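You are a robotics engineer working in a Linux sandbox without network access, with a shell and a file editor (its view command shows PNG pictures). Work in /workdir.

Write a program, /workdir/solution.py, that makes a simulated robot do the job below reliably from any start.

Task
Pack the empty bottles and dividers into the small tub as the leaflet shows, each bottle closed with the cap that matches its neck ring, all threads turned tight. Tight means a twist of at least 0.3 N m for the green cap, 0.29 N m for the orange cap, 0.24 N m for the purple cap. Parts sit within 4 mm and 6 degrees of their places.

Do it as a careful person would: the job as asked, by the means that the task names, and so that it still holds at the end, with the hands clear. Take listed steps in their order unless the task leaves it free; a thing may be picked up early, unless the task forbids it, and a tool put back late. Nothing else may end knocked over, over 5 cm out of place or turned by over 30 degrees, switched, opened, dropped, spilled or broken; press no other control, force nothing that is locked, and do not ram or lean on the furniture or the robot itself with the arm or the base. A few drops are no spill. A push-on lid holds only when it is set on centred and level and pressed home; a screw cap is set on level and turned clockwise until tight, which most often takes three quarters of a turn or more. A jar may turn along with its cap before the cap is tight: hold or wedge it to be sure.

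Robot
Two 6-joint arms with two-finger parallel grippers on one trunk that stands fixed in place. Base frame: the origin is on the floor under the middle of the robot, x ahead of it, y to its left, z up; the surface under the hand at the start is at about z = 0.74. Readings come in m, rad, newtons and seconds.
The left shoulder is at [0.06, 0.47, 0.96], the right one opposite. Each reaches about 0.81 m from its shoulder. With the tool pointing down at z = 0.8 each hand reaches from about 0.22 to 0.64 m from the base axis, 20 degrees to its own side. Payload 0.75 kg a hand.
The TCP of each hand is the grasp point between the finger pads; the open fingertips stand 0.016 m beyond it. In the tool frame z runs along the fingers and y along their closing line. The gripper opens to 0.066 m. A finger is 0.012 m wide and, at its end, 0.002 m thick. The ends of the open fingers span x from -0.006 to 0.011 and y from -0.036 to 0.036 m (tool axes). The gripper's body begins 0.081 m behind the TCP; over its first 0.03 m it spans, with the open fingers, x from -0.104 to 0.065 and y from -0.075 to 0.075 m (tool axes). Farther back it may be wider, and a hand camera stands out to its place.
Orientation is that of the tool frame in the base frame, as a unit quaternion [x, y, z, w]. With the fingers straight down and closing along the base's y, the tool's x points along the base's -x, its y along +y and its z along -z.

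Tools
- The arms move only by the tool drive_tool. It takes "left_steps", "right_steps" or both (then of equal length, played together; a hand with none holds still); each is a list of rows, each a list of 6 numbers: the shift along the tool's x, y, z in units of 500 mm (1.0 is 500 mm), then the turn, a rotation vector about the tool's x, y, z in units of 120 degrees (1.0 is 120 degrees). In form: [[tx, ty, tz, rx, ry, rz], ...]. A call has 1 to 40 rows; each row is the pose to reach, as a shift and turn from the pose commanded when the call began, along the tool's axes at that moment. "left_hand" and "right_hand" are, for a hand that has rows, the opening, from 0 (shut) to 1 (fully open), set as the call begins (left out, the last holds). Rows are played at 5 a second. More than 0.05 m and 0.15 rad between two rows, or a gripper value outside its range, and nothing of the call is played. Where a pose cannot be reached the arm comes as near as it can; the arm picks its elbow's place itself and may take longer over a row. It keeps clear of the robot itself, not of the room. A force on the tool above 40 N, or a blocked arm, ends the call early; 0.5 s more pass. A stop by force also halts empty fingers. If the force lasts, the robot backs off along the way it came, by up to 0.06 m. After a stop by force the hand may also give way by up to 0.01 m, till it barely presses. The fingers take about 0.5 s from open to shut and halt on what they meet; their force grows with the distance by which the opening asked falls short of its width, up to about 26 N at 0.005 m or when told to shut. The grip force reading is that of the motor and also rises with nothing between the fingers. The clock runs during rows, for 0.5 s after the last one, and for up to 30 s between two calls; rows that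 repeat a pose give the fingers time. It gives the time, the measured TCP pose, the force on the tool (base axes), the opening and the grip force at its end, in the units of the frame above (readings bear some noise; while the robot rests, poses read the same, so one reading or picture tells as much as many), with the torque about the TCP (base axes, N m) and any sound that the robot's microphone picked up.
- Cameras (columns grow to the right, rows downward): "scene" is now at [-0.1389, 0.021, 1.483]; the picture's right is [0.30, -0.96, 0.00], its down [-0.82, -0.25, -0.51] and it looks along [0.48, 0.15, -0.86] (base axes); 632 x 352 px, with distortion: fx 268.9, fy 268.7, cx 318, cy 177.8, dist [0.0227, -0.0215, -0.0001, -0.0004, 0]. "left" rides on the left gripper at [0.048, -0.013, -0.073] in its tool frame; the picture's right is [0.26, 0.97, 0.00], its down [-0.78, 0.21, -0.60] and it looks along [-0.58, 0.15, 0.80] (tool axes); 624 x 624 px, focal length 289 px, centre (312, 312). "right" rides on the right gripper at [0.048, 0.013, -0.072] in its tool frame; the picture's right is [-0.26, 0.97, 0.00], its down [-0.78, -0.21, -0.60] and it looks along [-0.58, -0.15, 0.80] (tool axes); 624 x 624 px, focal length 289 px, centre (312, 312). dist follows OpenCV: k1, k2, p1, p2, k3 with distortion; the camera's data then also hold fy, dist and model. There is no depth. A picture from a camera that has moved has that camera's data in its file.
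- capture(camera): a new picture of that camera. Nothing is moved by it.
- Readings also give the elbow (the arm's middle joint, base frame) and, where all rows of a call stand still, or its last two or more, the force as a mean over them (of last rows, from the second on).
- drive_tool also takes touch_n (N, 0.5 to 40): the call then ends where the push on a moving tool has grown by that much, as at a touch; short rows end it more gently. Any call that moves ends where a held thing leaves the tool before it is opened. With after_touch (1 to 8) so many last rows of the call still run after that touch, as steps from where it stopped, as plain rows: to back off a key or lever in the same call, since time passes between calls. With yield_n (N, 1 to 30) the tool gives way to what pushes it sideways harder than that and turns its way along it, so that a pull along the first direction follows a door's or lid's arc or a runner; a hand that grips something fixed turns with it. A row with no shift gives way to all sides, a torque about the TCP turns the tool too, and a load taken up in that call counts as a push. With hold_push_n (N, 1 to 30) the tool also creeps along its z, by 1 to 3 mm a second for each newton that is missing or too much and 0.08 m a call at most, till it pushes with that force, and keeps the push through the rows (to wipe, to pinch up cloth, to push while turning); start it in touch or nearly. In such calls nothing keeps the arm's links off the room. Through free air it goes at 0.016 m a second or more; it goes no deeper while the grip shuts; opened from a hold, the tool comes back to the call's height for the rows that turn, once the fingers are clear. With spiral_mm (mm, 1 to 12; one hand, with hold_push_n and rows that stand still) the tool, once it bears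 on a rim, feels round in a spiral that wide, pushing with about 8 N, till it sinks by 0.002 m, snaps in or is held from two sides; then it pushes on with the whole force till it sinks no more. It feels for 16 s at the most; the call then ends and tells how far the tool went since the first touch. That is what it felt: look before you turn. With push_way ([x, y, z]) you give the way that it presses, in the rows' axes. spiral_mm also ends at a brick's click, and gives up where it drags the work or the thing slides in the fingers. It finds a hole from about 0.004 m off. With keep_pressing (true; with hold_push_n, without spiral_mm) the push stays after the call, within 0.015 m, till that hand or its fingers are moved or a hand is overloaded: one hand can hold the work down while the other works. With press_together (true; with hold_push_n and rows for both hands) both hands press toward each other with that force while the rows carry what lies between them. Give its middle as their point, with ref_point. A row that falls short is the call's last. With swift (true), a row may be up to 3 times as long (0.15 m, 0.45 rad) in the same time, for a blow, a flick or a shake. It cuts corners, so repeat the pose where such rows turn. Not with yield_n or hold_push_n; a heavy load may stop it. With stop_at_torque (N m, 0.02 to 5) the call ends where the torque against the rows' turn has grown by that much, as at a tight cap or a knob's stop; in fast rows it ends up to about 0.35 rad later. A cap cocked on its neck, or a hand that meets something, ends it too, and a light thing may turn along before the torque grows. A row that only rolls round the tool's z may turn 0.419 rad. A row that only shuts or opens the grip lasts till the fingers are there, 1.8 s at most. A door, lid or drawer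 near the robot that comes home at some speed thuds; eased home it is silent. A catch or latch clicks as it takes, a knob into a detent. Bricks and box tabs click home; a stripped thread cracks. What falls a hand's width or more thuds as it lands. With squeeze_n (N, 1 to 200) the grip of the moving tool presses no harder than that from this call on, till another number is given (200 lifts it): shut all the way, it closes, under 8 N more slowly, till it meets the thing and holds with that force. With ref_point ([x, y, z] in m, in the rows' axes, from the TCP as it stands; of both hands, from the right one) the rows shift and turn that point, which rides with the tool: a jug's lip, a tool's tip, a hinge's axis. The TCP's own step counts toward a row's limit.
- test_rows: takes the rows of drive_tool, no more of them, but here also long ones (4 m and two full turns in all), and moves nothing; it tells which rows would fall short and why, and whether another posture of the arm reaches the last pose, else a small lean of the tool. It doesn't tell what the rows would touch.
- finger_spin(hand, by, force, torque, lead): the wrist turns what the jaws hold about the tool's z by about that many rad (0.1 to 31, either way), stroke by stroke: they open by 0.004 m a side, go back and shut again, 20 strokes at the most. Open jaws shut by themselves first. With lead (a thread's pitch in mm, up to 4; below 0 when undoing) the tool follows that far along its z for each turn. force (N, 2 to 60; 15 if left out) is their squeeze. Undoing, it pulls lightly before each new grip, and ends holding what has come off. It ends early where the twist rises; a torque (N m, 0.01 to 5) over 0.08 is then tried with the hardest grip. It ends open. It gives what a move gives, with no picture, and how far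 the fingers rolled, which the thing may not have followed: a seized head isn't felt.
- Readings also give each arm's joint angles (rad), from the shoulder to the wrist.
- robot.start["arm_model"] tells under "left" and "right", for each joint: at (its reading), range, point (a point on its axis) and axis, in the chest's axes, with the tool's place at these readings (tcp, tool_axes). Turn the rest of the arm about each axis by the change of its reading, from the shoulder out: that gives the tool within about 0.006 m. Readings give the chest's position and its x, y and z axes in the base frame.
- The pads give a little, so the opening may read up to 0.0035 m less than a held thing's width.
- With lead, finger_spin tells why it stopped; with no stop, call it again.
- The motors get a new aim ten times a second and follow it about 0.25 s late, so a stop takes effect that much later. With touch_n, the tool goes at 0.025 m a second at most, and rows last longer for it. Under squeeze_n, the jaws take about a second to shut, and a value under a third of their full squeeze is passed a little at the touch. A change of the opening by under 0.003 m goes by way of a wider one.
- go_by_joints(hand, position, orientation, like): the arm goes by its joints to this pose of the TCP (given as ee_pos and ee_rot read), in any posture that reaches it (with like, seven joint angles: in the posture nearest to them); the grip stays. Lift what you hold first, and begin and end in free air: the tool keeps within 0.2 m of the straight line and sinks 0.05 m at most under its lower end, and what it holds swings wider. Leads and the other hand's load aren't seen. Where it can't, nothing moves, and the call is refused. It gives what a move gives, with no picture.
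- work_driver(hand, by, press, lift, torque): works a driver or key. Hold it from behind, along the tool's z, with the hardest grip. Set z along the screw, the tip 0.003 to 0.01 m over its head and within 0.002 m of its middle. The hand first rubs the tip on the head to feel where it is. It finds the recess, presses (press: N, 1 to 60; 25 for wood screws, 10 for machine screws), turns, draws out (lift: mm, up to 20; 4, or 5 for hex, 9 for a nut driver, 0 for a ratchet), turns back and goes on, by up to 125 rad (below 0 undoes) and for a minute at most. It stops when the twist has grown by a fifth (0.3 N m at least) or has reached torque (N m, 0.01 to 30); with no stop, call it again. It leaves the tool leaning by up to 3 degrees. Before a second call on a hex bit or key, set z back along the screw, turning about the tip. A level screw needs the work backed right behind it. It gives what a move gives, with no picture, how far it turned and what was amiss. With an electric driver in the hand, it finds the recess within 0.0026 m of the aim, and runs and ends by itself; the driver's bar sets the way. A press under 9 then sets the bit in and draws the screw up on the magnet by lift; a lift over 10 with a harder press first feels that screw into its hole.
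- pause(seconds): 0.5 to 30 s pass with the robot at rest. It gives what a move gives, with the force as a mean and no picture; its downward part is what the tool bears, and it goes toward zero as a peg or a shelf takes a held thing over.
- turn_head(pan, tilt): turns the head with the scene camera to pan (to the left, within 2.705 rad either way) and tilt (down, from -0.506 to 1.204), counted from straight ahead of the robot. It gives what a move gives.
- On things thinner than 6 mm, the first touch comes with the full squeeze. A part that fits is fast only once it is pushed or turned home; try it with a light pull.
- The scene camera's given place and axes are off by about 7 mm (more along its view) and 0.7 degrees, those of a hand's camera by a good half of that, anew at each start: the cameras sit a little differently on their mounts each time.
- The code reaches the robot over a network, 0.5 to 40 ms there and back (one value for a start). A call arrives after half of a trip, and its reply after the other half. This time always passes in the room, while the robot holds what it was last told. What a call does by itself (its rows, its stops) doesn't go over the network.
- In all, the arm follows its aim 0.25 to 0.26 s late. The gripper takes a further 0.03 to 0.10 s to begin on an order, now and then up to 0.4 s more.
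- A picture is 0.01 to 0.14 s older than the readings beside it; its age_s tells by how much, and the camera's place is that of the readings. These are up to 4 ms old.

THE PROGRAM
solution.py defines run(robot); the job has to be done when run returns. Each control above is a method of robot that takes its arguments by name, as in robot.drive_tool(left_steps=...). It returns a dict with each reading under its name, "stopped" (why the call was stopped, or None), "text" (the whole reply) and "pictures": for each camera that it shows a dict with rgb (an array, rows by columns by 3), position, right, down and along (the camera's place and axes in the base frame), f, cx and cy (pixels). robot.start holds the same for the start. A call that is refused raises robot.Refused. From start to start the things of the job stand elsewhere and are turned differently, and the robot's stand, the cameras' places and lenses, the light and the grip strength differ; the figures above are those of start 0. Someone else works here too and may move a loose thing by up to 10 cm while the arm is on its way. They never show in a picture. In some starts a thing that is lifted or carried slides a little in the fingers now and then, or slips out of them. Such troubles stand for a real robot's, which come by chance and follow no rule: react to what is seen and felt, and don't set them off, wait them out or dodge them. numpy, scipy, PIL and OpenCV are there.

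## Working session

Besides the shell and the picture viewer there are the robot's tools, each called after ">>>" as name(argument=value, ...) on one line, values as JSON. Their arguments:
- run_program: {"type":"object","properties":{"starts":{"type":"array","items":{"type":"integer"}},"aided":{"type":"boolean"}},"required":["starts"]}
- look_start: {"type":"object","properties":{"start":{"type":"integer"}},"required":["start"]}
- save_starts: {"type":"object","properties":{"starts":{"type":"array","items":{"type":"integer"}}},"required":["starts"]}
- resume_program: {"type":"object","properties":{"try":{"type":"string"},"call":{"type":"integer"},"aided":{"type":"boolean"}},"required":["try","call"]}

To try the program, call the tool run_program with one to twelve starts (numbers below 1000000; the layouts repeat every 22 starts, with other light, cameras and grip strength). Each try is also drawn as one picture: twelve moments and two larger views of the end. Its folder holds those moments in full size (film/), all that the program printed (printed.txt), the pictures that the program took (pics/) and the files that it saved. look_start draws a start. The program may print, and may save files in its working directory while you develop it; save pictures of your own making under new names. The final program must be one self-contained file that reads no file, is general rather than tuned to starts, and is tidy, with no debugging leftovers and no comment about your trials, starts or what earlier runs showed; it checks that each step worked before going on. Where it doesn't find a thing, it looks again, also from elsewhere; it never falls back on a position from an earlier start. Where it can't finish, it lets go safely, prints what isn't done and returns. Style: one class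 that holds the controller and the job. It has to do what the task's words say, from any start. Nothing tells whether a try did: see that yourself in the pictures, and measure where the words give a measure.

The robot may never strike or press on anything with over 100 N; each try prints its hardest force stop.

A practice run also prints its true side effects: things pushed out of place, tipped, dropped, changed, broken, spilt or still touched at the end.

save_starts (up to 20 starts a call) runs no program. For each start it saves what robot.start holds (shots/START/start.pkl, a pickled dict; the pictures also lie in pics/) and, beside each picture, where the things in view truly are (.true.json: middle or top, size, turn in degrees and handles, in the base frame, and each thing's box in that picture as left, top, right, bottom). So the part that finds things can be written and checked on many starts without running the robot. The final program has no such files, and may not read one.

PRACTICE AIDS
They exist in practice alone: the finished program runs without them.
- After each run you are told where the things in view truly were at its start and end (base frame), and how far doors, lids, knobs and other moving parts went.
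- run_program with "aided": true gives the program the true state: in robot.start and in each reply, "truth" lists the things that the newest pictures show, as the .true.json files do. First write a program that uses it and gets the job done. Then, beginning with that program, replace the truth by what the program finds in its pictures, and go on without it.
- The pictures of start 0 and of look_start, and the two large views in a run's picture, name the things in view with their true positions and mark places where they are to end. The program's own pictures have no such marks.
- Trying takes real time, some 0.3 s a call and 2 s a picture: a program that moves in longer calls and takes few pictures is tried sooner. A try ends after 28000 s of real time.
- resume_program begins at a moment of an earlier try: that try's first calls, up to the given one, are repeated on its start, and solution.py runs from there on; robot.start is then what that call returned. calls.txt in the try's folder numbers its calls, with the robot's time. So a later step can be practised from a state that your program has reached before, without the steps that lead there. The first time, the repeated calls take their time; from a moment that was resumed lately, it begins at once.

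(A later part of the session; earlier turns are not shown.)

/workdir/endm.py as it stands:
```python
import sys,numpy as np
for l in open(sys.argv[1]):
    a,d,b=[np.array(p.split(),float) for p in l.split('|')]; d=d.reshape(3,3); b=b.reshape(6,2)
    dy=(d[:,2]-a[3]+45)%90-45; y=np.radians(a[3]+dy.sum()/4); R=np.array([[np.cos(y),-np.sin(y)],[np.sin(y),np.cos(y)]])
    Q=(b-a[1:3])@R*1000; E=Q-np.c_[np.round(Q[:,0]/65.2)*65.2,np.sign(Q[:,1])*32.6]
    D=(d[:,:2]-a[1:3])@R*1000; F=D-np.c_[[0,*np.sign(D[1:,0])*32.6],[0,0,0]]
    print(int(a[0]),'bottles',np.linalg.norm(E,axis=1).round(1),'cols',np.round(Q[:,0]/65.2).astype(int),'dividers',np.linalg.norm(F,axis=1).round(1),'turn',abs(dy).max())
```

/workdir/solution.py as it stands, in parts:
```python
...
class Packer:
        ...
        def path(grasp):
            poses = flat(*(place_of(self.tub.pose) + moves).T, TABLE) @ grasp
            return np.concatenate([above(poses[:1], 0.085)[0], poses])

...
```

>>> run_program(starts=[112,113,114,115,116,117,118,119,120,121,122,123], aided=false)

```text
start 112: the program ran to its end; ended at 1786 s after 1055 calls; force stops 0; side effects: none; picture: runs/035_start112/film.png
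truly, at the start (base frame, m): small tub middle [0.587, 0.053, 0.785], turned 104.0 degrees; long divider middle [0.4, 0.092, 0.796], turned -118.0 degrees; short divider middle [0.337, 0.126, 0.796], turned -118.0 degrees; short divider middle [0.368, 0.109, 0.796], turned -118.0 degrees; small lime bottle middle [0.54, 0.235, 0.767], turned 94.0 degrees; small lime bottle middle [0.537, -0.319, 0.767], turned 90.0 degrees; small peach bottle middle [0.512, -0.222, 0.767], turned -89.0 degrees; small peach bottle middle [0.596, 0.452, 0.767], turned -97.0 degrees; small cherry bottle middle [0.57, 0.327, 0.767], turned 90.0 degrees; small cherry bottle middle [0.563, -0.126, 0.767], turned 88.0 degrees; green cap middle [0.364, -0.258, 0.747], turned -89.0 degrees; green cap middle [0.323, 0.24, 0.747], turned -86.0 degrees; orange cap middle [0.302, 0.41, 0.747], turned -87.0 degrees; orange cap middle [0.307, -0.077, 0.747], turned -100.0 degrees; purple cap middle [0.4, -0.341, 0.747], turned -91.0 degrees; purple cap middle [0.387, 0.34, 0.747], turned -93.0 degrees
truly, at the end (base frame, m): small tub middle [0.387, -0.179, 0.785], turned -159.0 degrees; long divider middle [0.387, -0.18, 0.792], turned 21.0 degrees; short divider middle [0.417, -0.168, 0.792], turned -68.0 degrees; short divider middle [0.357, -0.191, 0.792], turned -68.0 degrees; small lime bottle middle [0.462, -0.186, 0.838], turned 104.0 degrees; small lime bottle middle [0.436, -0.125, 0.838], turned -51.0 degrees; small peach bottle middle [0.375, -0.15, 0.838], turned -54.0 degrees; small peach bottle middle [0.399, -0.209, 0.838], turned 96.0 degrees; small cherry bottle middle [0.34, -0.233, 0.838], turned 122.0 degrees; small cherry bottle middle [0.316, -0.173, 0.838], turned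 -99.0 degrees; green cap middle [0.462, -0.186, 0.928], turned -90.0 degrees; green cap middle [0.436, -0.125, 0.928], turned 5.0 degrees; orange cap middle [0.375, -0.15, 0.928], turned -24.0 degrees; orange cap middle [0.399, -0.209, 0.928], turned 111.0 degrees; purple cap middle [0.34, -0.233, 0.928], turned 172.0 degrees; purple cap middle [0.316, -0.173, 0.928], turned -33.0 degrees

start 113: the program ran to its end; ended at 1746 s after 1062 calls; force stops 0; side effects: none; picture: runs/035_start113/film.png
truly, at the start (base frame, m): small tub middle [0.587, -0.052, 0.785], turned 30.0 degrees; long divider middle [0.391, -0.031, 0.796], turned -72.0 degrees; short divider middle [0.322, -0.054, 0.796], turned -72.0 degrees; short divider middle [0.356, -0.043, 0.796], turned -72.0 degrees; small lime bottle middle [0.501, 0.142, 0.767], turned 90.0 degrees; small lime bottle middle [0.53, -0.432, 0.767], turned 90.0 degrees; small peach bottle middle [0.561, -0.328, 0.767], turned -89.0 degrees; small peach bottle middle [0.572, 0.352, 0.767], turned -88.0 degrees; small cherry bottle middle [0.487, 0.23, 0.767], turned 92.0 degrees; small cherry bottle middle [0.509, -0.226, 0.767], turned 89.0 degrees; green cap middle [0.293, -0.338, 0.747], turned -93.0 degrees; green cap middle [0.317, 0.126, 0.747], turned -86.0 degrees; orange cap middle [0.343, 0.303, 0.747], turned -87.0 degrees; orange cap middle [0.369, -0.216, 0.747], turned -91.0 degrees; purple cap middle [0.334, -0.443, 0.747], turned -89.0 degrees; purple cap middle [0.33, 0.239, 0.747], turned -92.0 degrees
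truly, at the end (base frame, m): small tub middle [0.386, 0.171, 0.785], turned 161.0 degrees; long divider middle [0.386, 0.172, 0.792], turned 161.0 degrees; short divider middle [0.418, 0.161, 0.792], turned 71.0 degrees; short divider middle [0.355, 0.182, 0.792], turned 71.0 degrees; small lime bottle middle [0.439, 0.121, 0.838], turned 137.0 degrees; small lime bottle middle [0.459, 0.182, 0.838], turned -64.0 degrees; small peach bottle middle [0.398, 0.201, 0.838], turned -64.0 degrees; small peach bottle middle [0.376, 0.141, 0.838], turned 85.0 degrees; small cherry bottle middle [0.314, 0.164, 0.838], turned 89.0 degrees; small cherry bottle middle [0.336, 0.225, 0.838], turned -94.0 degrees; green cap middle [0.439, 0.121, 0.928], turned -132.0 degrees; green cap middle [0.459, 0.182, 0.928], turned -8.0 degrees; orange cap middle [0.398, 0.201, 0.928], turned 80.0 degrees; orange cap middle [0.376, 0.141, 0.928], turned -138.0 degrees; purple cap middle [0.314, 0.164, 0.928], turned -125.0 degrees; purple cap middle [0.336, 0.225, 0.928], turned -177.0 degrees

start 114: the program ran to its end; ended at 1792 s after 1074 calls; force stops 0; side effects: none; picture: runs/035_start114/film.png
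truly, at the start (base frame, m): small tub middle [0.56, -0.077, 0.785], turned -92.0 degrees; long divider middle [0.386, -0.147, 0.796], turned -104.0 degrees; short divider middle [0.316, -0.13, 0.796], turned -104.0 degrees; short divider middle [0.351, -0.139, 0.796], turned -104.0 degrees; small lime bottle middle [0.562, 0.093, 0.767], turned 88.0 degrees; small lime bottle middle [0.5, -0.526, 0.767], turned 83.0 degrees; small peach bottle middle [0.474, -0.415, 0.767], turned -96.0 degrees; small peach bottle middle [0.567, 0.285, 0.767], turned -88.0 degrees; small cherry bottle middle [0.516, 0.191, 0.767], turned 90.0 degrees; small cherry bottle middle [0.602, -0.269, 0.767], turned 95.0 degrees; green cap middle [0.336, -0.379, 0.747], turned -95.0 degrees; green cap middle [0.353, 0.053, 0.747], turned -93.0 degrees; orange cap middle [0.338, 0.238, 0.747], turned -94.0 degrees; orange cap middle [0.363, -0.283, 0.747], turned -91.0 degrees; purple cap middle [0.336, -0.475, 0.747], turned -91.0 degrees; purple cap middle [0.372, 0.172, 0.747], turned -86.0 degrees
truly, at the end (base frame, m): small tub middle [0.39, 0.178, 0.785], turned 159.0 degrees; long divider middle [0.39, 0.179, 0.792], turned 159.0 degrees; short divider middle [0.36, 0.19, 0.792], turned 69.0 degrees; short divider middle [0.42, 0.167, 0.792], turned 69.0 degrees; small lime bottle middle [0.317, 0.174, 0.838], turned 145.0 degrees; small lime bottle middle [0.341, 0.234, 0.838], turned -77.0 degrees; small peach bottle middle [0.402, 0.209, 0.838], turned -126.0 degrees; small peach bottle middle [0.379, 0.15, 0.838], turned 87.0 degrees; small cherry bottle middle [0.442, 0.125, 0.838], turned 117.0 degrees; small cherry bottle middle [0.463, 0.187, 0.838], turned -100.0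 degrees; green cap middle [0.317, 0.174, 0.928], turned -48.0 degrees; green cap middle [0.341, 0.234, 0.928], turned -73.0 degrees; orange cap middle [0.402, 0.209, 0.928], turned -158.0 degrees; orange cap middle [0.379, 0.15, 0.928], turned -48.0 degrees; purple cap middle [0.442, 0.125, 0.928], turned -7.0 degrees; purple cap middle [0.463, 0.187, 0.928], turned 176.0 degrees

start 115: the program ran to its end; ended at 1768 s after 1033 calls; force stops 0; side effects: none; picture: runs/035_start115/film.png
truly, at the start (base frame, m): small tub middle [0.587, 0.043, 0.785], turned -93.0 degrees; long divider middle [0.448, 0.025, 0.796], turned -61.0 degrees; short divider middle [0.385, -0.01, 0.796], turned -61.0 degrees; short divider middle [0.416, 0.007, 0.796], turned -61.0 degrees; small lime bottle middle [0.58, 0.232, 0.767], turned 91.0 degrees; small lime bottle middle [0.567, -0.371, 0.767], turned 84.0 degrees; small peach bottle middle [0.585, -0.249, 0.767], turned -93.0 degrees; small peach bottle middle [0.581, 0.446, 0.767], turned -83.0 degrees; small cherry bottle middle [0.525, 0.328, 0.767], turned 92.0 degrees; small cherry bottle middle [0.549, -0.122, 0.767], turned 91.0 degrees; green cap middle [0.377, -0.251, 0.747], turned -92.0 degrees; green cap middle [0.416, 0.207, 0.747], turned -92.0 degrees; orange cap middle [0.414, 0.396, 0.747], turned -91.0 degrees; orange cap middle [0.421, -0.136, 0.747], turned -86.0 degrees; purple cap middle [0.368, -0.344, 0.747], turned -89.0 degrees; purple cap middle [0.352, 0.335, 0.747], turned -90.0 degrees
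truly, at the end (base frame, m): small tub middle [0.418, -0.195, 0.785], turned 24.0 degrees; long divider middle [0.418, -0.195, 0.792], turned 24.0 degrees; short divider middle [0.448, -0.182, 0.792], turned 114.0 degrees; short divider middle [0.388, -0.208, 0.792], turned 114.0 degrees; small lime bottle middle [0.491, -0.198, 0.838], turned 136.0 degrees; small lime bottle middle [0.464, -0.138, 0.838], turned -72.0 degrees; small peach bottle middle [0.405, -0.165, 0.838], turned -52.0 degrees; small peach bottle middle [0.433, -0.225, 0.838], turned 99.0 degrees; small cherry bottle middle [0.372, -0.252, 0.838], turned 108.0 degrees; small cherry bottle middle [0.345, -0.193, 0.838], turned -60.0 degrees; green cap middle [0.491, -0.198, 0.928], turned -97.0 degrees; green cap middle [0.464, -0.138, 0.928], turned -126.0 degrees; orange cap middle [0.405, -0.165, 0.928], turned 132.0 degrees; orange cap middle [0.433, -0.225, 0.928], turned 150.0 degrees; purple cap middle [0.372, -0.252, 0.928], turned -40.0 degrees; purple cap middle [0.345, -0.193, 0.928], turned 150.0 degrees

start 116: the program ran to its end; ended at 1757 s after 1030 calls; force stops 0; side effects: none; picture: runs/035_start116/film.png
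truly, at the start (base frame, m): small tub middle [0.645, -0.084, 0.785], turned 96.0 degrees; long divider middle [0.394, -0.09, 0.796], turned -117.0 degrees; short divider middle [0.33, -0.057, 0.796], turned -117.0 degrees; short divider middle [0.362, -0.074, 0.796], turned -117.0 degrees; small lime bottle middle [0.504, 0.092, 0.767], turned 93.0 degrees; small lime bottle middle [0.57, -0.486, 0.767], turned 94.0 degrees; small peach bottle middle [0.515, -0.381, 0.767], turned -91.0 degrees; small peach bottle middle [0.522, 0.288, 0.767], turned -89.0 degrees; small cherry bottle middle [0.524, 0.185, 0.767], turned 91.0 degrees; small cherry bottle middle [0.492, -0.266, 0.767], turned 86.0 degrees; green cap middle [0.317, -0.397, 0.747], turned -90.0 degrees; green cap middle [0.318, 0.055, 0.747], turned -82.0 degrees; orange cap middle [0.322, 0.258, 0.747], turned -89.0 degrees; orange cap middle [0.306, -0.275, 0.747], turned -92.0 degrees; purple cap middle [0.36, -0.485, 0.747], turned -90.0 degrees; purple cap middle [0.332, 0.205, 0.747], turned -95.0 degrees
truly, at the end (base frame, m): small tub middle [0.393, 0.181, 0.785], turned -21.0 degrees; long divider middle [0.393, 0.182, 0.792], turned 159.0 degrees; short divider middle [0.362, 0.193, 0.792], turned 69.0 degrees; short divider middle [0.423, 0.169, 0.792], turned 69.0 degrees; small lime bottle middle [0.32, 0.173, 0.838], turned 144.0 degrees; small lime bottle middle [0.342, 0.236, 0.838], turned -76.0 degrees; small peach bottle middle [0.407, 0.213, 0.838], turned -126.0 degrees; small peach bottle middle [0.381, 0.151, 0.838], turned 146.0 degrees; small cherry bottle middle [0.443, 0.128, 0.838], turned 112.0 degrees; small cherry bottle middle [0.468, 0.188, 0.838], turned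 -104.0 degrees; green cap middle [0.32, 0.173, 0.928], turned -126.0 degrees; green cap middle [0.342, 0.236, 0.928], turned -51.0 degrees; orange cap middle [0.407, 0.213, 0.928], turned -156.0 degrees; orange cap middle [0.381, 0.151, 0.928], turned -167.0 degrees; purple cap middle [0.443, 0.128, 0.928], turned -94.0 degrees; purple cap middle [0.468, 0.188, 0.928], turned 165.0 degrees

start 117: the program ran to its end; ended at 2148 s after 1269 calls; force stops 0; side effects: none; picture: runs/035_start117/film.png
truly, at the start (base frame, m): small tub middle [0.548, -0.003, 0.785], turned 179.0 degrees; long divider middle [0.376, -0.011, 0.796], turned -70.0 degrees; short divider middle [0.309, -0.036, 0.796], turned -70.0 degrees; short divider middle [0.343, -0.023, 0.796], turned -70.0 degrees; small lime bottle middle [0.558, 0.145, 0.767], turned 90.0 degrees; small lime bottle middle [0.648, -0.391, 0.767], turned 99.0 degrees; small peach bottle middle [0.586, -0.24, 0.767], turned -85.0 degrees; small peach bottle middle [0.562, 0.368, 0.767], turned -94.0 degrees; small cherry bottle middle [0.496, 0.258, 0.767], turned 100.0 degrees; small cherry bottle middle [0.569, -0.138, 0.767], turned 93.0 degrees; green cap middle [0.349, -0.335, 0.747], turned -93.0 degrees; green cap middle [0.348, 0.125, 0.747], turned -77.0 degrees; orange cap middle [0.324, 0.373, 0.747], turned -83.0 degrees; orange cap middle [0.294, -0.172, 0.747], turned -97.0 degrees; purple cap middle [0.438, -0.429, 0.747], turned -81.0 degrees; purple cap middle [0.353, 0.31, 0.747], turned -88.0 degrees
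truly, at the end (base frame, m): small tub middle [0.394, 0.183, 0.785], turned -22.0 degrees; long divider middle [0.395, 0.184, 0.792], turned 158.0 degrees; short divider middle [0.425, 0.171, 0.792], turned 68.0 degrees; short divider middle [0.364, 0.196, 0.792], turned 68.0 degrees; small lime bottle middle [0.443, 0.128, 0.838], turned 113.0 degrees; small lime bottle middle [0.469, 0.19, 0.838], turned -105.0 degrees; small peach bottle middle [0.408, 0.215, 0.838], turned -67.0 degrees; small peach bottle middle [0.382, 0.153, 0.838], turned 82.0 degrees; small cherry bottle middle [0.322, 0.179, 0.838], turned 83.0 degrees; small cherry bottle middle [0.347, 0.239, 0.838], turned -87.0 degrees; green cap middle [0.443, 0.128, 0.928], turned -132.0 degrees; green cap middle [0.469, 0.19, 0.928], turned 74.0 degrees; orange cap middle [0.408, 0.215, 0.928], turned 153.0 degrees; orange cap middle [0.382, 0.153, 0.928], turned -146.0 degrees; purple cap middle [0.322, 0.179, 0.928], turned -100.0 degrees; purple cap middle [0.347, 0.239, 0.928], turned 96.0 degrees

start 118: the program ran to its end; ended at 1929 s after 1195 calls; force stops 0; side effects: none; picture: runs/035_start118/film.png
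truly, at the start (base frame, m): small tub middle [0.56, -0.108, 0.785], turned 13.0 degrees; long divider middle [0.387, -0.052, 0.796], turned -97.0 degrees; short divider middle [0.316, -0.043, 0.796], turned -97.0 degrees; short divider middle [0.351, -0.047, 0.796], turned -97.0 degrees; small lime bottle middle [0.568, 0.071, 0.767], turned 92.0 degrees; small lime bottle middle [0.617, -0.489, 0.767], turned 89.0 degrees; small peach bottle middle [0.62, -0.369, 0.767], turned -87.0 degrees; small peach bottle middle [0.573, 0.344, 0.767], turned -85.0 degrees; small cherry bottle middle [0.579, 0.163, 0.767], turned 89.0 degrees; small cherry bottle middle [0.563, -0.265, 0.767], turned 95.0 degrees; green cap middle [0.374, -0.415, 0.747], turned -91.0 degrees; green cap middle [0.416, 0.073, 0.747], turned -87.0 degrees; orange cap middle [0.385, 0.255, 0.747], turned -85.0 degrees; orange cap middle [0.394, -0.231, 0.747], turned -88.0 degrees; purple cap middle [0.39, -0.501, 0.747], turned -92.0 degrees; purple cap middle [0.33, 0.175, 0.747], turned -86.0 degrees
truly, at the end (base frame, m): small tub middle [0.386, 0.174, 0.785], turned 157.0 degrees; long divider middle [0.386, 0.175, 0.792], turned 157.0 degrees; short divider middle [0.417, 0.161, 0.792], turned 67.0 degrees; short divider middle [0.356, 0.187, 0.792], turned 67.0 degrees; small lime bottle middle [0.435, 0.118, 0.838], turned 141.0 degrees; small lime bottle middle [0.461, 0.179, 0.838], turned -124.0 degrees; small peach bottle middle [0.399, 0.206, 0.838], turned -68.0 degrees; small peach bottle middle [0.374, 0.143, 0.838], turned 80.0 degrees; small cherry bottle middle [0.315, 0.17, 0.838], turned 68.0 degrees; small cherry bottle middle [0.339, 0.23, 0.838], turned -94.0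 degrees; green cap middle [0.435, 0.118, 0.928], turned -119.0 degrees; green cap middle [0.461, 0.179, 0.928], turned 132.0 degrees; orange cap middle [0.399, 0.206, 0.928], turned 76.0 degrees; orange cap middle [0.374, 0.143, 0.928], turned -137.0 degrees; purple cap middle [0.315, 0.17, 0.928], turned -111.0 degrees; purple cap middle [0.339, 0.23, 0.928], turned -175.0 degrees

start 119: the program ran to its end; ended at 1847 s after 1127 calls; force stops 0; side effects: none; picture: runs/035_start119/film.png
truly, at the start (base frame, m): small tub middle [0.574, 0.025, 0.785], turned 9.0 degrees; long divider middle [0.373, 0.089, 0.796], turned -88.0 degrees; short divider middle [0.301, 0.087, 0.796], turned -88.0 degrees; short divider middle [0.337, 0.088, 0.796], turned -88.0 degrees; small lime bottle middle [0.507, 0.222, 0.767], turned 91.0 degrees; small lime bottle middle [0.521, -0.353, 0.767], turned 90.0 degrees; small peach bottle middle [0.591, -0.265, 0.767], turned -88.0 degrees; small peach bottle middle [0.542, 0.432, 0.767], turned -92.0 degrees; small cherry bottle middle [0.534, 0.325, 0.767], turned 91.0 degrees; small cherry bottle middle [0.557, -0.119, 0.767], turned 97.0 degrees; green cap middle [0.304, -0.26, 0.747], turned -92.0 degrees; green cap middle [0.311, 0.206, 0.747], turned -86.0 degrees; orange cap middle [0.368, 0.363, 0.747], turned -86.0 degrees; orange cap middle [0.295, -0.118, 0.747], turned -95.0 degrees; purple cap middle [0.366, -0.343, 0.747], turned -90.0 degrees; purple cap middle [0.315, 0.316, 0.747], turned -84.0 degrees
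truly, at the end (base frame, m): small tub middle [0.396, -0.179, 0.785], turned -154.0 degrees; long divider middle [0.396, -0.179, 0.792], turned 26.0 degrees; short divider middle [0.426, -0.165, 0.792], turned 116.0 degrees; short divider middle [0.367, -0.194, 0.792], turned 116.0 degrees; small lime bottle middle [0.468, -0.178, 0.838], turned 137.0 degrees; small lime bottle middle [0.441, -0.121, 0.838], turned -18.0 degrees; small peach bottle middle [0.382, -0.15, 0.838], turned -31.0 degrees; small peach bottle middle [0.411, -0.208, 0.838], turned 101.0 degrees; small cherry bottle middle [0.353, -0.236, 0.838], turned 131.0 degrees; small cherry bottle middle [0.323, -0.178, 0.838], turned -49.0 degrees; green cap middle [0.468, -0.178, 0.928], turned -86.0 degrees; green cap middle [0.441, -0.121, 0.928], turned 18.0 degrees; orange cap middle [0.382, -0.15, 0.928], turned -25.0 degrees; orange cap middle [0.411, -0.208, 0.928], turned 135.0 degrees; purple cap middle [0.353, -0.236, 0.928], turned 161.0 degrees; purple cap middle [0.323, -0.178, 0.928], turned -22.0 degrees

start 120: the program ran to its end; ended at 1956 s after 1189 calls; force stops 0; side effects: none; picture: runs/035_start120/film.png
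truly, at the start (base frame, m): small tub middle [0.553, 0.05, 0.785], turned -4.0 degrees; long divider middle [0.378, 0.041, 0.796], turned -96.0 degrees; short divider middle [0.306, 0.048, 0.796], turned -96.0 degrees; short divider middle [0.342, 0.044, 0.796], turned -96.0 degrees; small lime bottle middle [0.521, 0.197, 0.767], turned 89.0 degrees; small lime bottle middle [0.495, -0.379, 0.767], turned 82.0 degrees; small peach bottle middle [0.607, -0.234, 0.767], turned -89.0 degrees; small peach bottle middle [0.562, 0.439, 0.767], turned -79.0 degrees; small cherry bottle middle [0.55, 0.3, 0.767], turned 88.0 degrees; small cherry bottle middle [0.58, -0.106, 0.767], turned 93.0 degrees; green cap middle [0.307, -0.28, 0.747], turned -94.0 degrees; green cap middle [0.366, 0.204, 0.747], turned -94.0 degrees; orange cap middle [0.39, 0.396, 0.747], turned -87.0 degrees; orange cap middle [0.447, -0.153, 0.747], turned -82.0 degrees; purple cap middle [0.352, -0.36, 0.747], turned -93.0 degrees; purple cap middle [0.365, 0.343, 0.747], turned -88.0 degrees
truly, at the end (base frame, m): small tub middle [0.386, -0.181, 0.785], turned -158.0 degrees; long divider middle [0.385, -0.181, 0.792], turned -158.0 degrees; short divider middle [0.356, -0.194, 0.792], turned 112.0 degrees; short divider middle [0.416, -0.169, 0.792], turned 112.0 degrees; small lime bottle middle [0.337, -0.234, 0.838], turned 99.0 degrees; small lime bottle middle [0.312, -0.176, 0.838], turned -92.0 degrees; small peach bottle middle [0.373, -0.152, 0.838], turned -24.0 degrees; small peach bottle middle [0.398, -0.211, 0.838], turned 157.0 degrees; small cherry bottle middle [0.459, -0.186, 0.838], turned 127.0 degrees; small cherry bottle middle [0.434, -0.125, 0.838], turned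 -113.0 degrees; green cap middle [0.337, -0.234, 0.928], turned 112.0 degrees; green cap middle [0.312, -0.176, 0.928], turned 98.0 degrees; orange cap middle [0.373, -0.152, 0.928], turned 77.0 degrees; orange cap middle [0.398, -0.211, 0.928], turned -172.0 degrees; purple cap middle [0.459, -0.186, 0.928], turned 166.0 degrees; purple cap middle [0.434, -0.125, 0.928], turned 62.0 degrees

start 121: the program ran to its end; ended at 1779 s after 1056 calls; force stops 0; side effects: none; picture: runs/035_start121/film.png
truly, at the start (base frame, m): small tub middle [0.523, 0.006, 0.785], turned -90.0 degrees; long divider middle [0.395, 0.026, 0.796], turned -66.0 degrees; short divider middle [0.33, -0.004, 0.796], turned -66.0 degrees; short divider middle [0.362, 0.011, 0.796], turned -66.0 degrees; small lime bottle middle [0.524, 0.184, 0.767], turned 92.0 degrees; small lime bottle middle [0.532, -0.383, 0.767], turned 85.0 degrees; small peach bottle middle [0.54, -0.257, 0.767], turned -87.0 degrees; small peach bottle middle [0.7, 0.378, 0.767], turned -94.0 degrees; small cherry bottle middle [0.536, 0.274, 0.767], turned 90.0 degrees; small cherry bottle middle [0.57, -0.164, 0.767], turned 87.0 degrees; green cap middle [0.331, -0.303, 0.747], turned -91.0 degrees; green cap middle [0.371, 0.192, 0.747], turned -91.0 degrees; orange cap middle [0.303, 0.366, 0.747], turned -85.0 degrees; orange cap middle [0.435, -0.164, 0.747], turned -97.0 degrees; purple cap middle [0.358, -0.392, 0.747], turned -91.0 degrees; purple cap middle [0.401, 0.304, 0.747], turned -94.0 degrees
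truly, at the end (base frame, m): small tub middle [0.382, -0.19, 0.785], turned 19.0 degrees; long divider middle [0.382, -0.19, 0.792], turned -160.0 degrees; short divider middle [0.413, -0.179, 0.792], turned 109.0 degrees; short divider middle [0.351, -0.201, 0.792], turned 109.0 degrees; small lime bottle middle [0.455, -0.198, 0.838], turned 128.0 degrees; small lime bottle middle [0.431, -0.135, 0.838], turned -56.0 degrees; small peach bottle middle [0.373, -0.157, 0.838], turned -55.0 degrees; small peach bottle middle [0.394, -0.22, 0.838], turned 95.0 degrees; small cherry bottle middle [0.332, -0.242, 0.838], turned 123.0 degrees; small cherry bottle middle [0.308, -0.18, 0.838], turned -39.0 degrees; green cap middle [0.455, -0.198, 0.928], turned -78.0 degrees; green cap middle [0.431, -0.135, 0.928], turned 86.0 degrees; orange cap middle [0.373, -0.157, 0.928], turned 49.0 degrees; orange cap middle [0.394, -0.22, 0.928], turned 141.0 degrees; purple cap middle [0.332, -0.242, 0.928], turned 171.0 degrees; purple cap middle [0.308, -0.18, 0.928], turned 72.0 degrees

start 122: the program ran to its end; ended at 1840 s after 1051 calls; force stops 0; side effects: none; picture: runs/035_start122/film.png
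truly, at the start (base frame, m): small tub middle [0.563, 0.119, 0.785], turned -93.0 degrees; long divider middle [0.384, 0.046, 0.796], turned -82.0 degrees; short divider middle [0.313, 0.036, 0.796], turned -82.0 degrees; short divider middle [0.349, 0.041, 0.796], turned -82.0 degrees; small lime bottle middle [0.564, 0.285, 0.767], turned 90.0 degrees; small lime bottle middle [0.505, -0.304, 0.767], turned 86.0 degrees; small peach bottle middle [0.548, -0.192, 0.767], turned -86.0 degrees; small peach bottle middle [0.459, 0.488, 0.767], turned -80.0 degrees; small cherry bottle middle [0.492, 0.386, 0.767], turned 91.0 degrees; small cherry bottle middle [0.54, -0.064, 0.767], turned 90.0 degrees; green cap middle [0.358, -0.196, 0.747], turned -93.0 degrees; green cap middle [0.327, 0.266, 0.747], turned -90.0 degrees; orange cap middle [0.297, 0.426, 0.747], turned -84.0 degrees; orange cap middle [0.333, -0.101, 0.747], turned -83.0 degrees; purple cap middle [0.333, -0.285, 0.747], turned -90.0 degrees; purple cap middle [0.352, 0.397, 0.747], turned -91.0 degrees
truly, at the end (base frame, m): small tub middle [0.389, -0.177, 0.785], turned 23.0 degrees; long divider middle [0.388, -0.178, 0.792], turned 23.0 degrees; short divider middle [0.419, -0.165, 0.792], turned 112.0 degrees; short divider middle [0.359, -0.19, 0.792], turned 113.0 degrees; small lime bottle middle [0.462, -0.183, 0.838], turned 135.0 degrees; small lime bottle middle [0.437, -0.122, 0.838], turned -102.0 degrees; small peach bottle middle [0.377, -0.146, 0.838], turned -54.0 degrees; small peach bottle middle [0.401, -0.209, 0.838], turned 127.0 degrees; small cherry bottle middle [0.343, -0.232, 0.838], turned 122.0 degrees; small cherry bottle middle [0.317, -0.172, 0.838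], turned -53.0 degrees; green cap middle [0.462, -0.183, 0.928], turned -152.0 degrees; green cap middle [0.437, -0.122, 0.928], turned 89.0 degrees; orange cap middle [0.377, -0.146, 0.928], turned 63.0 degrees; orange cap middle [0.401, -0.209, 0.928], turned 151.0 degrees; purple cap middle [0.343, -0.232, 0.928], turned 98.0 degrees; purple cap middle [0.317, -0.172, 0.928], turned 59.0 degrees

start 123: the program ran to its end; ended at 1749 s after 1077 calls; force stops 0; side effects: none; picture: runs/035_start123/film.png
truly, at the start (base frame, m): small tub middle [0.499, 0.003, 0.785], turned -103.0 degrees; long divider middle [0.345, -0.013, 0.796], turned -82.0 degrees; short divider middle [0.274, -0.023, 0.796], turned -82.0 degrees; short divider middle [0.31, -0.018, 0.796], turned -82.0 degrees; small lime bottle middle [0.456, 0.193, 0.767], turned 94.0 degrees; small lime bottle middle [0.486, -0.363, 0.767], turned 92.0 degrees; small peach bottle middle [0.513, -0.269, 0.767], turned -90.0 degrees; small peach bottle middle [0.561, 0.394, 0.767], turned -96.0 degrees; small cherry bottle middle [0.454, 0.287, 0.767], turned 89.0 degrees; small cherry bottle middle [0.447, -0.178, 0.767], turned 90.0 degrees; green cap middle [0.277, -0.298, 0.747], turned -89.0 degrees; green cap middle [0.258, 0.189, 0.747], turned -84.0 degrees; orange cap middle [0.314, 0.367, 0.747], turned -88.0 degrees; orange cap middle [0.276, -0.138, 0.747], turned -99.0 degrees; purple cap middle [0.27, -0.377, 0.747], turned -92.0 degrees; purple cap middle [0.259, 0.283, 0.747], turned -91.0 degrees
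truly, at the end (base frame, m): small tub middle [0.382, 0.174, 0.785], turned 157.0 degrees; long divider middle [0.382, 0.175, 0.792], turned 157.0 degrees; short divider middle [0.351, 0.187, 0.792], turned 67.0 degrees; short divider middle [0.412, 0.161, 0.792], turned 67.0 degrees; small lime bottle middle [0.308, 0.172, 0.838], turned 121.0 degrees; small lime bottle middle [0.334, 0.232, 0.838], turned -127.0 degrees; small peach bottle middle [0.397, 0.204, 0.838], turned -128.0 degrees; small peach bottle middle [0.369, 0.145, 0.838], turned 112.0 degrees; small cherry bottle middle [0.429, 0.118, 0.838], turned 141.0 degrees; small cherry bottle middle [0.454, 0.18, 0.838], turned -106.0 degrees; green cap middle [0.308, 0.172, 0.928], turned -157.0 degrees; green cap middle [0.334, 0.232, 0.928], turned 163.0 degrees; orange cap middle [0.397, 0.204, 0.928], turned 100.0 degrees; orange cap middle [0.369, 0.145, 0.928], turned 168.0 degrees; purple cap middle [0.429, 0.118, 0.928], turned -125.0 degrees; purple cap middle [0.454, 0.18, 0.928], turned 79.0 degrees
```

```bash
cd /workdir && cat > end035.txt <<'E'
112 .387 -.179 -159 | .387 -.18 21 .417 -.168 -68 .357 -.191 -68 | .462 -.186 .436 -.125 .375 -.15 .399 -.209 .34 -.233 .316 -.173
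113 .386 .171 161 | .386 .172 161 .418 .161 71 .355 .182 71 | .439 .121 .459 .182 .398 .201 .376 .141 .314 .164 .336 .225
114 .39 .178 159 | .39 .179 159 .36 .19 69 .42 .167 69 | .317 .174 .341 .234 .402 .209 .379 .15 .442 .125 .463 .187
115 .418 -.195 24 | .418 -.195 24 .448 -.182 114 .388 -.208 114 | .491 -.198 .464 -.138 .405 -.165 .433 -.225 .372 -.252 .345 -.193
116 .393 .181 -21 | .393 .182 159 .362 .193 69 .423 .169 69 | .32 .173 .342 .236 .407 .213 .381 .151 .443 .128 .468 .188
117 .394 .183 -22 | .395 .184 158 .425 .171 68 .364 .196 68 | .443 .128 .469 .19 .408 .215 .382 .153 .322 .179 .347 .239
118 .386 .174 157 | .386 .175 157 .417 .161 67 .356 .187 67 | .435 .118 .461 .179 .399 .206 .374 .143 .315 .17 .339 .23
119 .396 -.179 -154 | .396 -.179 26 .426 -.165 116 .367 -.194 116 | .468 -.178 .441 -.121 .382 -.15 .411 -.208 .353 -.236 .323 -.178
120 .386 -.181 -158 | .385 -.181 -158 .356 -.194 112 .416 -.169 112 | .337 -.234 .312 -.176 .373 -.152 .398 -.211 .459 -.186 .434 -.125
121 .382 -.19 19 | .382 -.19 -160 .413 -.179 109 .351 -.201 109 | .455 -.198 .431 -.135 .373 -.157 .394 -.22 .332 -.242 .308 -.18
122 .389 -.177 23 | .388 -.178 23 .419 -.165 112 .359 -.19 113 | .462 -.183 .437 -.122 .377 -.146 .401 -.209 .343 -.232 .317 -.172
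123 .382 .174 157 | .382 .175 157 .351 .187 67 .412 .161 67 | .308 .172 .334 .232 .397 .204 .369 .145 .429 .118 .454 .18
E
python3 endm.py end035.txt; wc -c runs/035_start*/printed.txt | tail -1; cat runs/03[45]_start*/calls.txt | awk '{$1="";$2="";$3="";print}' | sort | uniq -c; for d in runs/035_start*; do cmp $d/solution.py solution.py; done; python3 - <<'E'
import cv2,glob,numpy as np,os
I=[]
for d in sorted(glob.glob('runs/035_start*')):
    F=sorted(glob.glob(d+'/pics/*.png'),key=lambda f:int(os.path.basename(f).split('_')[0]))
    i=cv2.resize(cv2.imread(F[-4])[40:460,102:522],(380,380),interpolation=cv2.INTER_AREA); cv2.putText(i,d[-3:],(6,24),0,0.8,(0,255,255),2); I.append(i)
cv2.imwrite('v/a.png',np.vstack([np.hstack(I[k:k+4]) for k in(0,4,8)]))
E
```

```text
112 bottles [2.5 0.4 1.3 0.3 1.7 1.7] cols [-1 -1  0  0  1  1] dividers [1.  1.  0.3] turn 1.0
113 bottles [2.8 1.6 1.6 1.  2.6 2.2] cols [-1 -1  0  0  1  1] dividers [1.  1.3 0.4] turn 0.0
114 bottles [3.1 2.2 0.6 2.5 2.9 2. ] cols [ 1  1  0  0 -1 -1] dividers [1.  0.5 0.8] turn 0.0
115 bottles [0.3 0.8 0.3 1.8 0.8 1.3] cols [ 1  1  0  0 -1 -1] dividers [0.  0.3 0.3] turn 0.0
116 bottles [1.  2.2 2.8 0.5 1.1 2.4] cols [-1 -1  0  0  1  1] dividers [1.  0.6 0.5] turn 0.0
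117 bottles [0.8 2.6 2.5 0.3 1.9 1.8] cols [ 1  1  0  0 -1 -1] dividers [1.4 0.8 0.8] turn 0.0
118 bottles [1.8 2.3 2.  1.2 1.8 0.6] cols [-1 -1  0  0  1  1] dividers [1.  1.  0.3] turn 0.0
119 bottles [1.9 0.7 0.4 0.8 1.6 0.3] cols [-1 -1  0  0  1  1] dividers [0.  0.8 0.8] turn 0.0
120 bottles [1.8 1.6 1.5 0.3 0.9 1.4] cols [ 1  1  0  0 -1 -1] dividers [1.  0.8 0.3] turn 0.0
121 bottles [1.5 3.3 2.8 1.5 0.9 1.8] cols [ 1  1  0  0 -1 -1] dividers [0.  0.3 0.3] turn 1.0
122 bottles [1.2 0.6 1.1 2.  1.5 0.7] cols [ 1  1  0  0 -1 -1] dividers [1.4 0.6 0.4] turn 1.0
123 bottles [2.8 2.6 2.3 1.  0.6 1.6] cols [ 1  1  0  0 -1 -1] dividers [1.  1.  0.3] turn 0.0
0 total
   4595    capture
  21169    drive_tool
    953    go_by_joints
```

View /workdir/v/a.png

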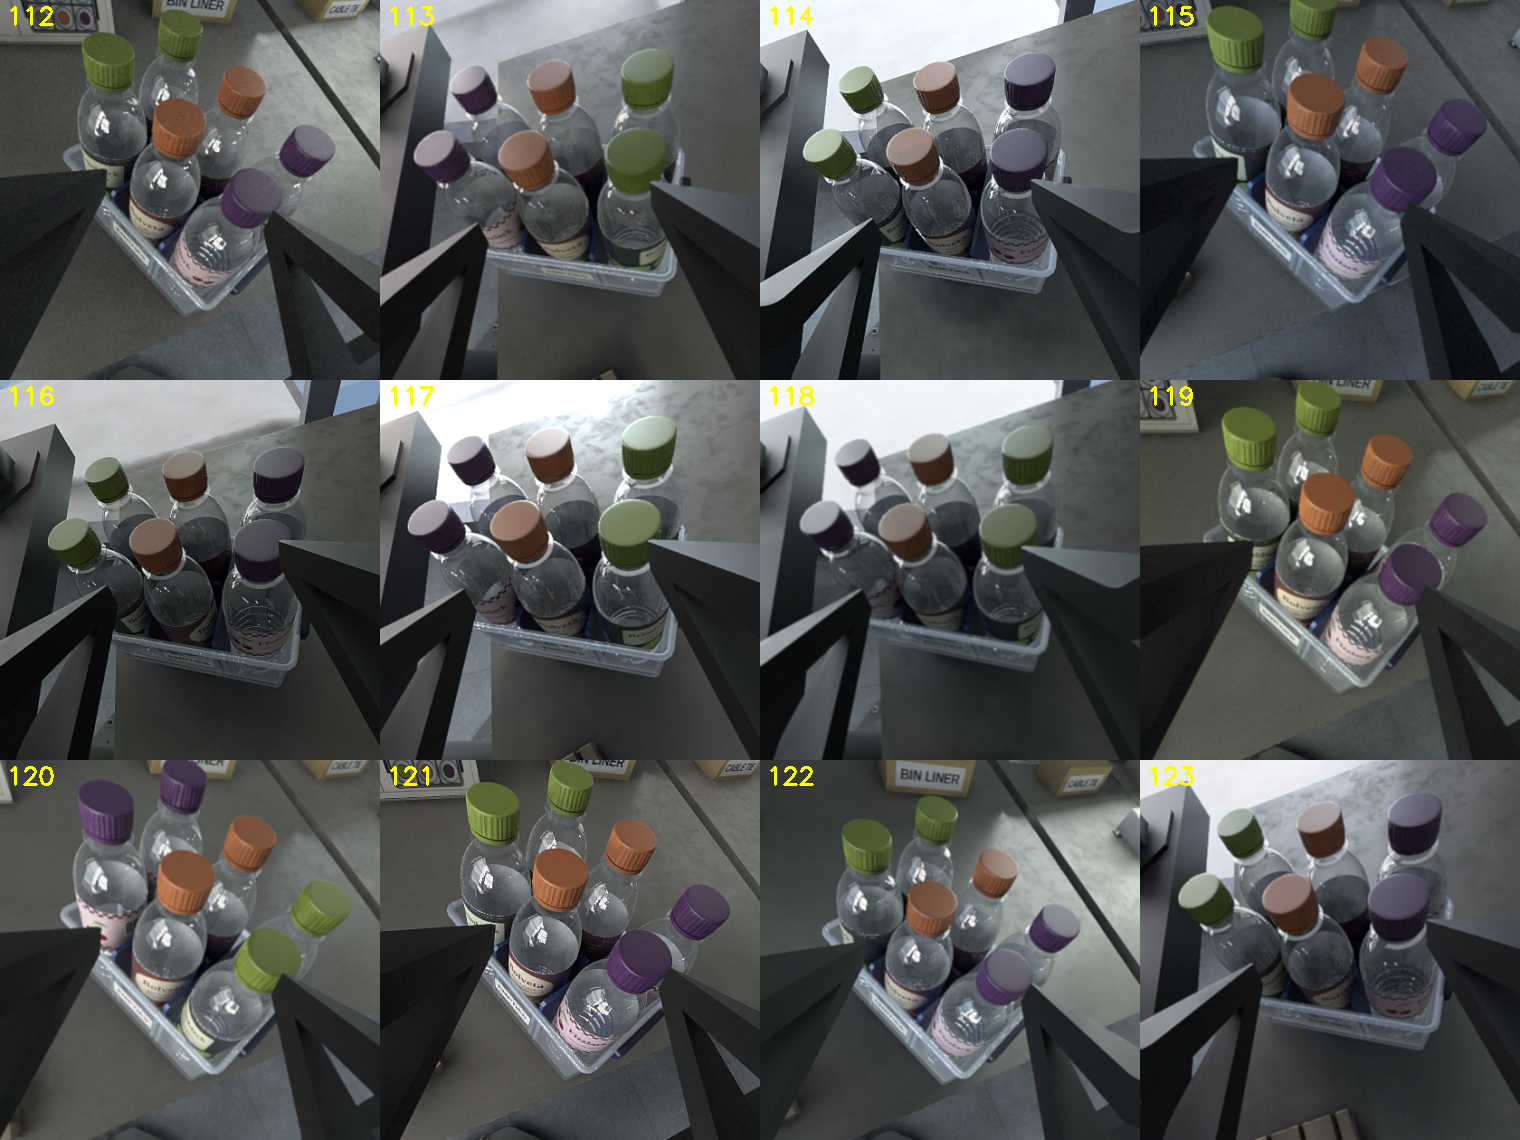

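View /workdir/runs/035_start117/film.png

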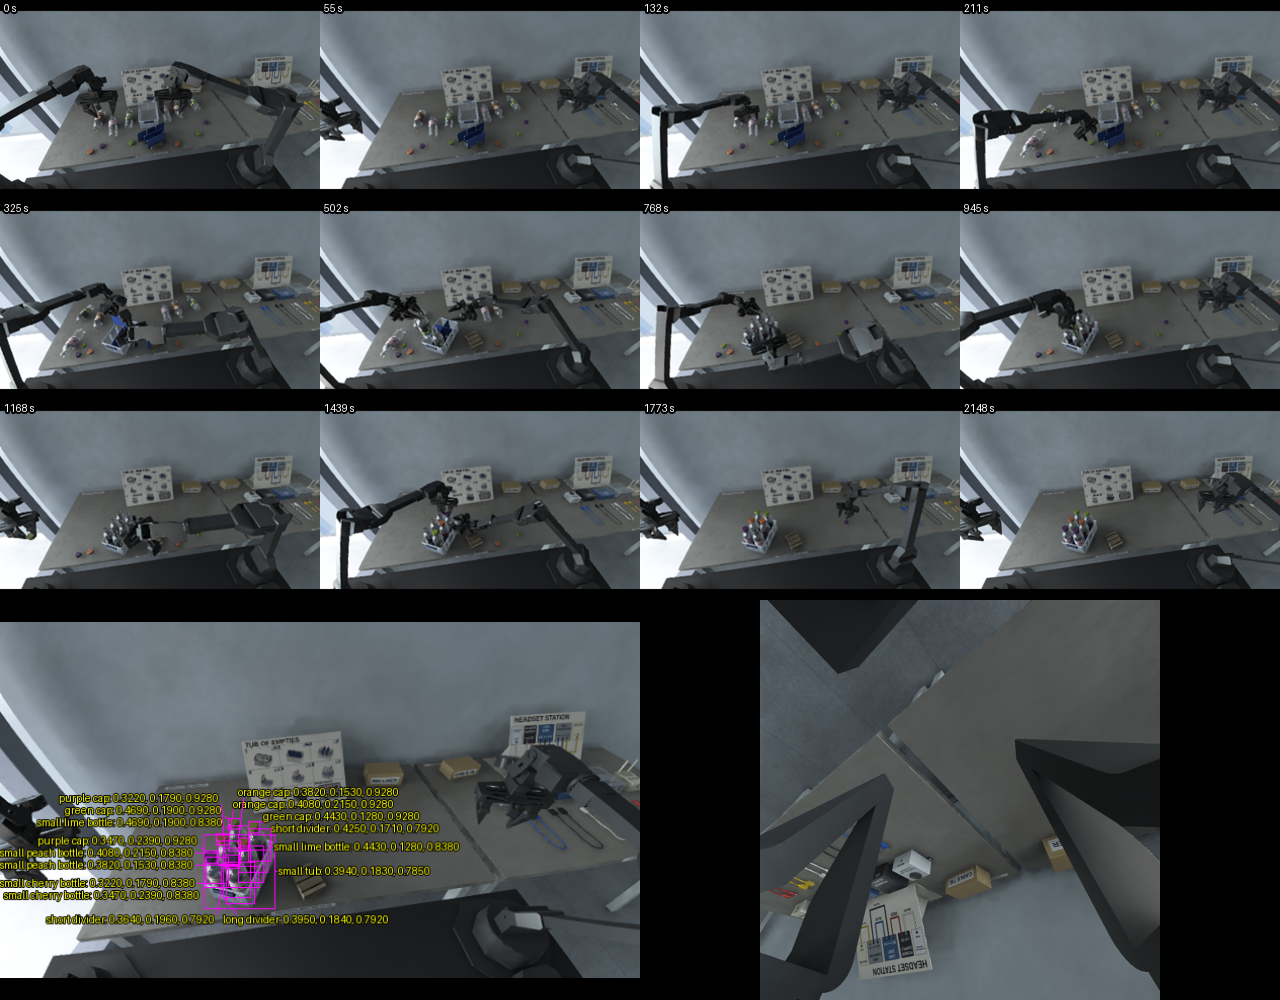

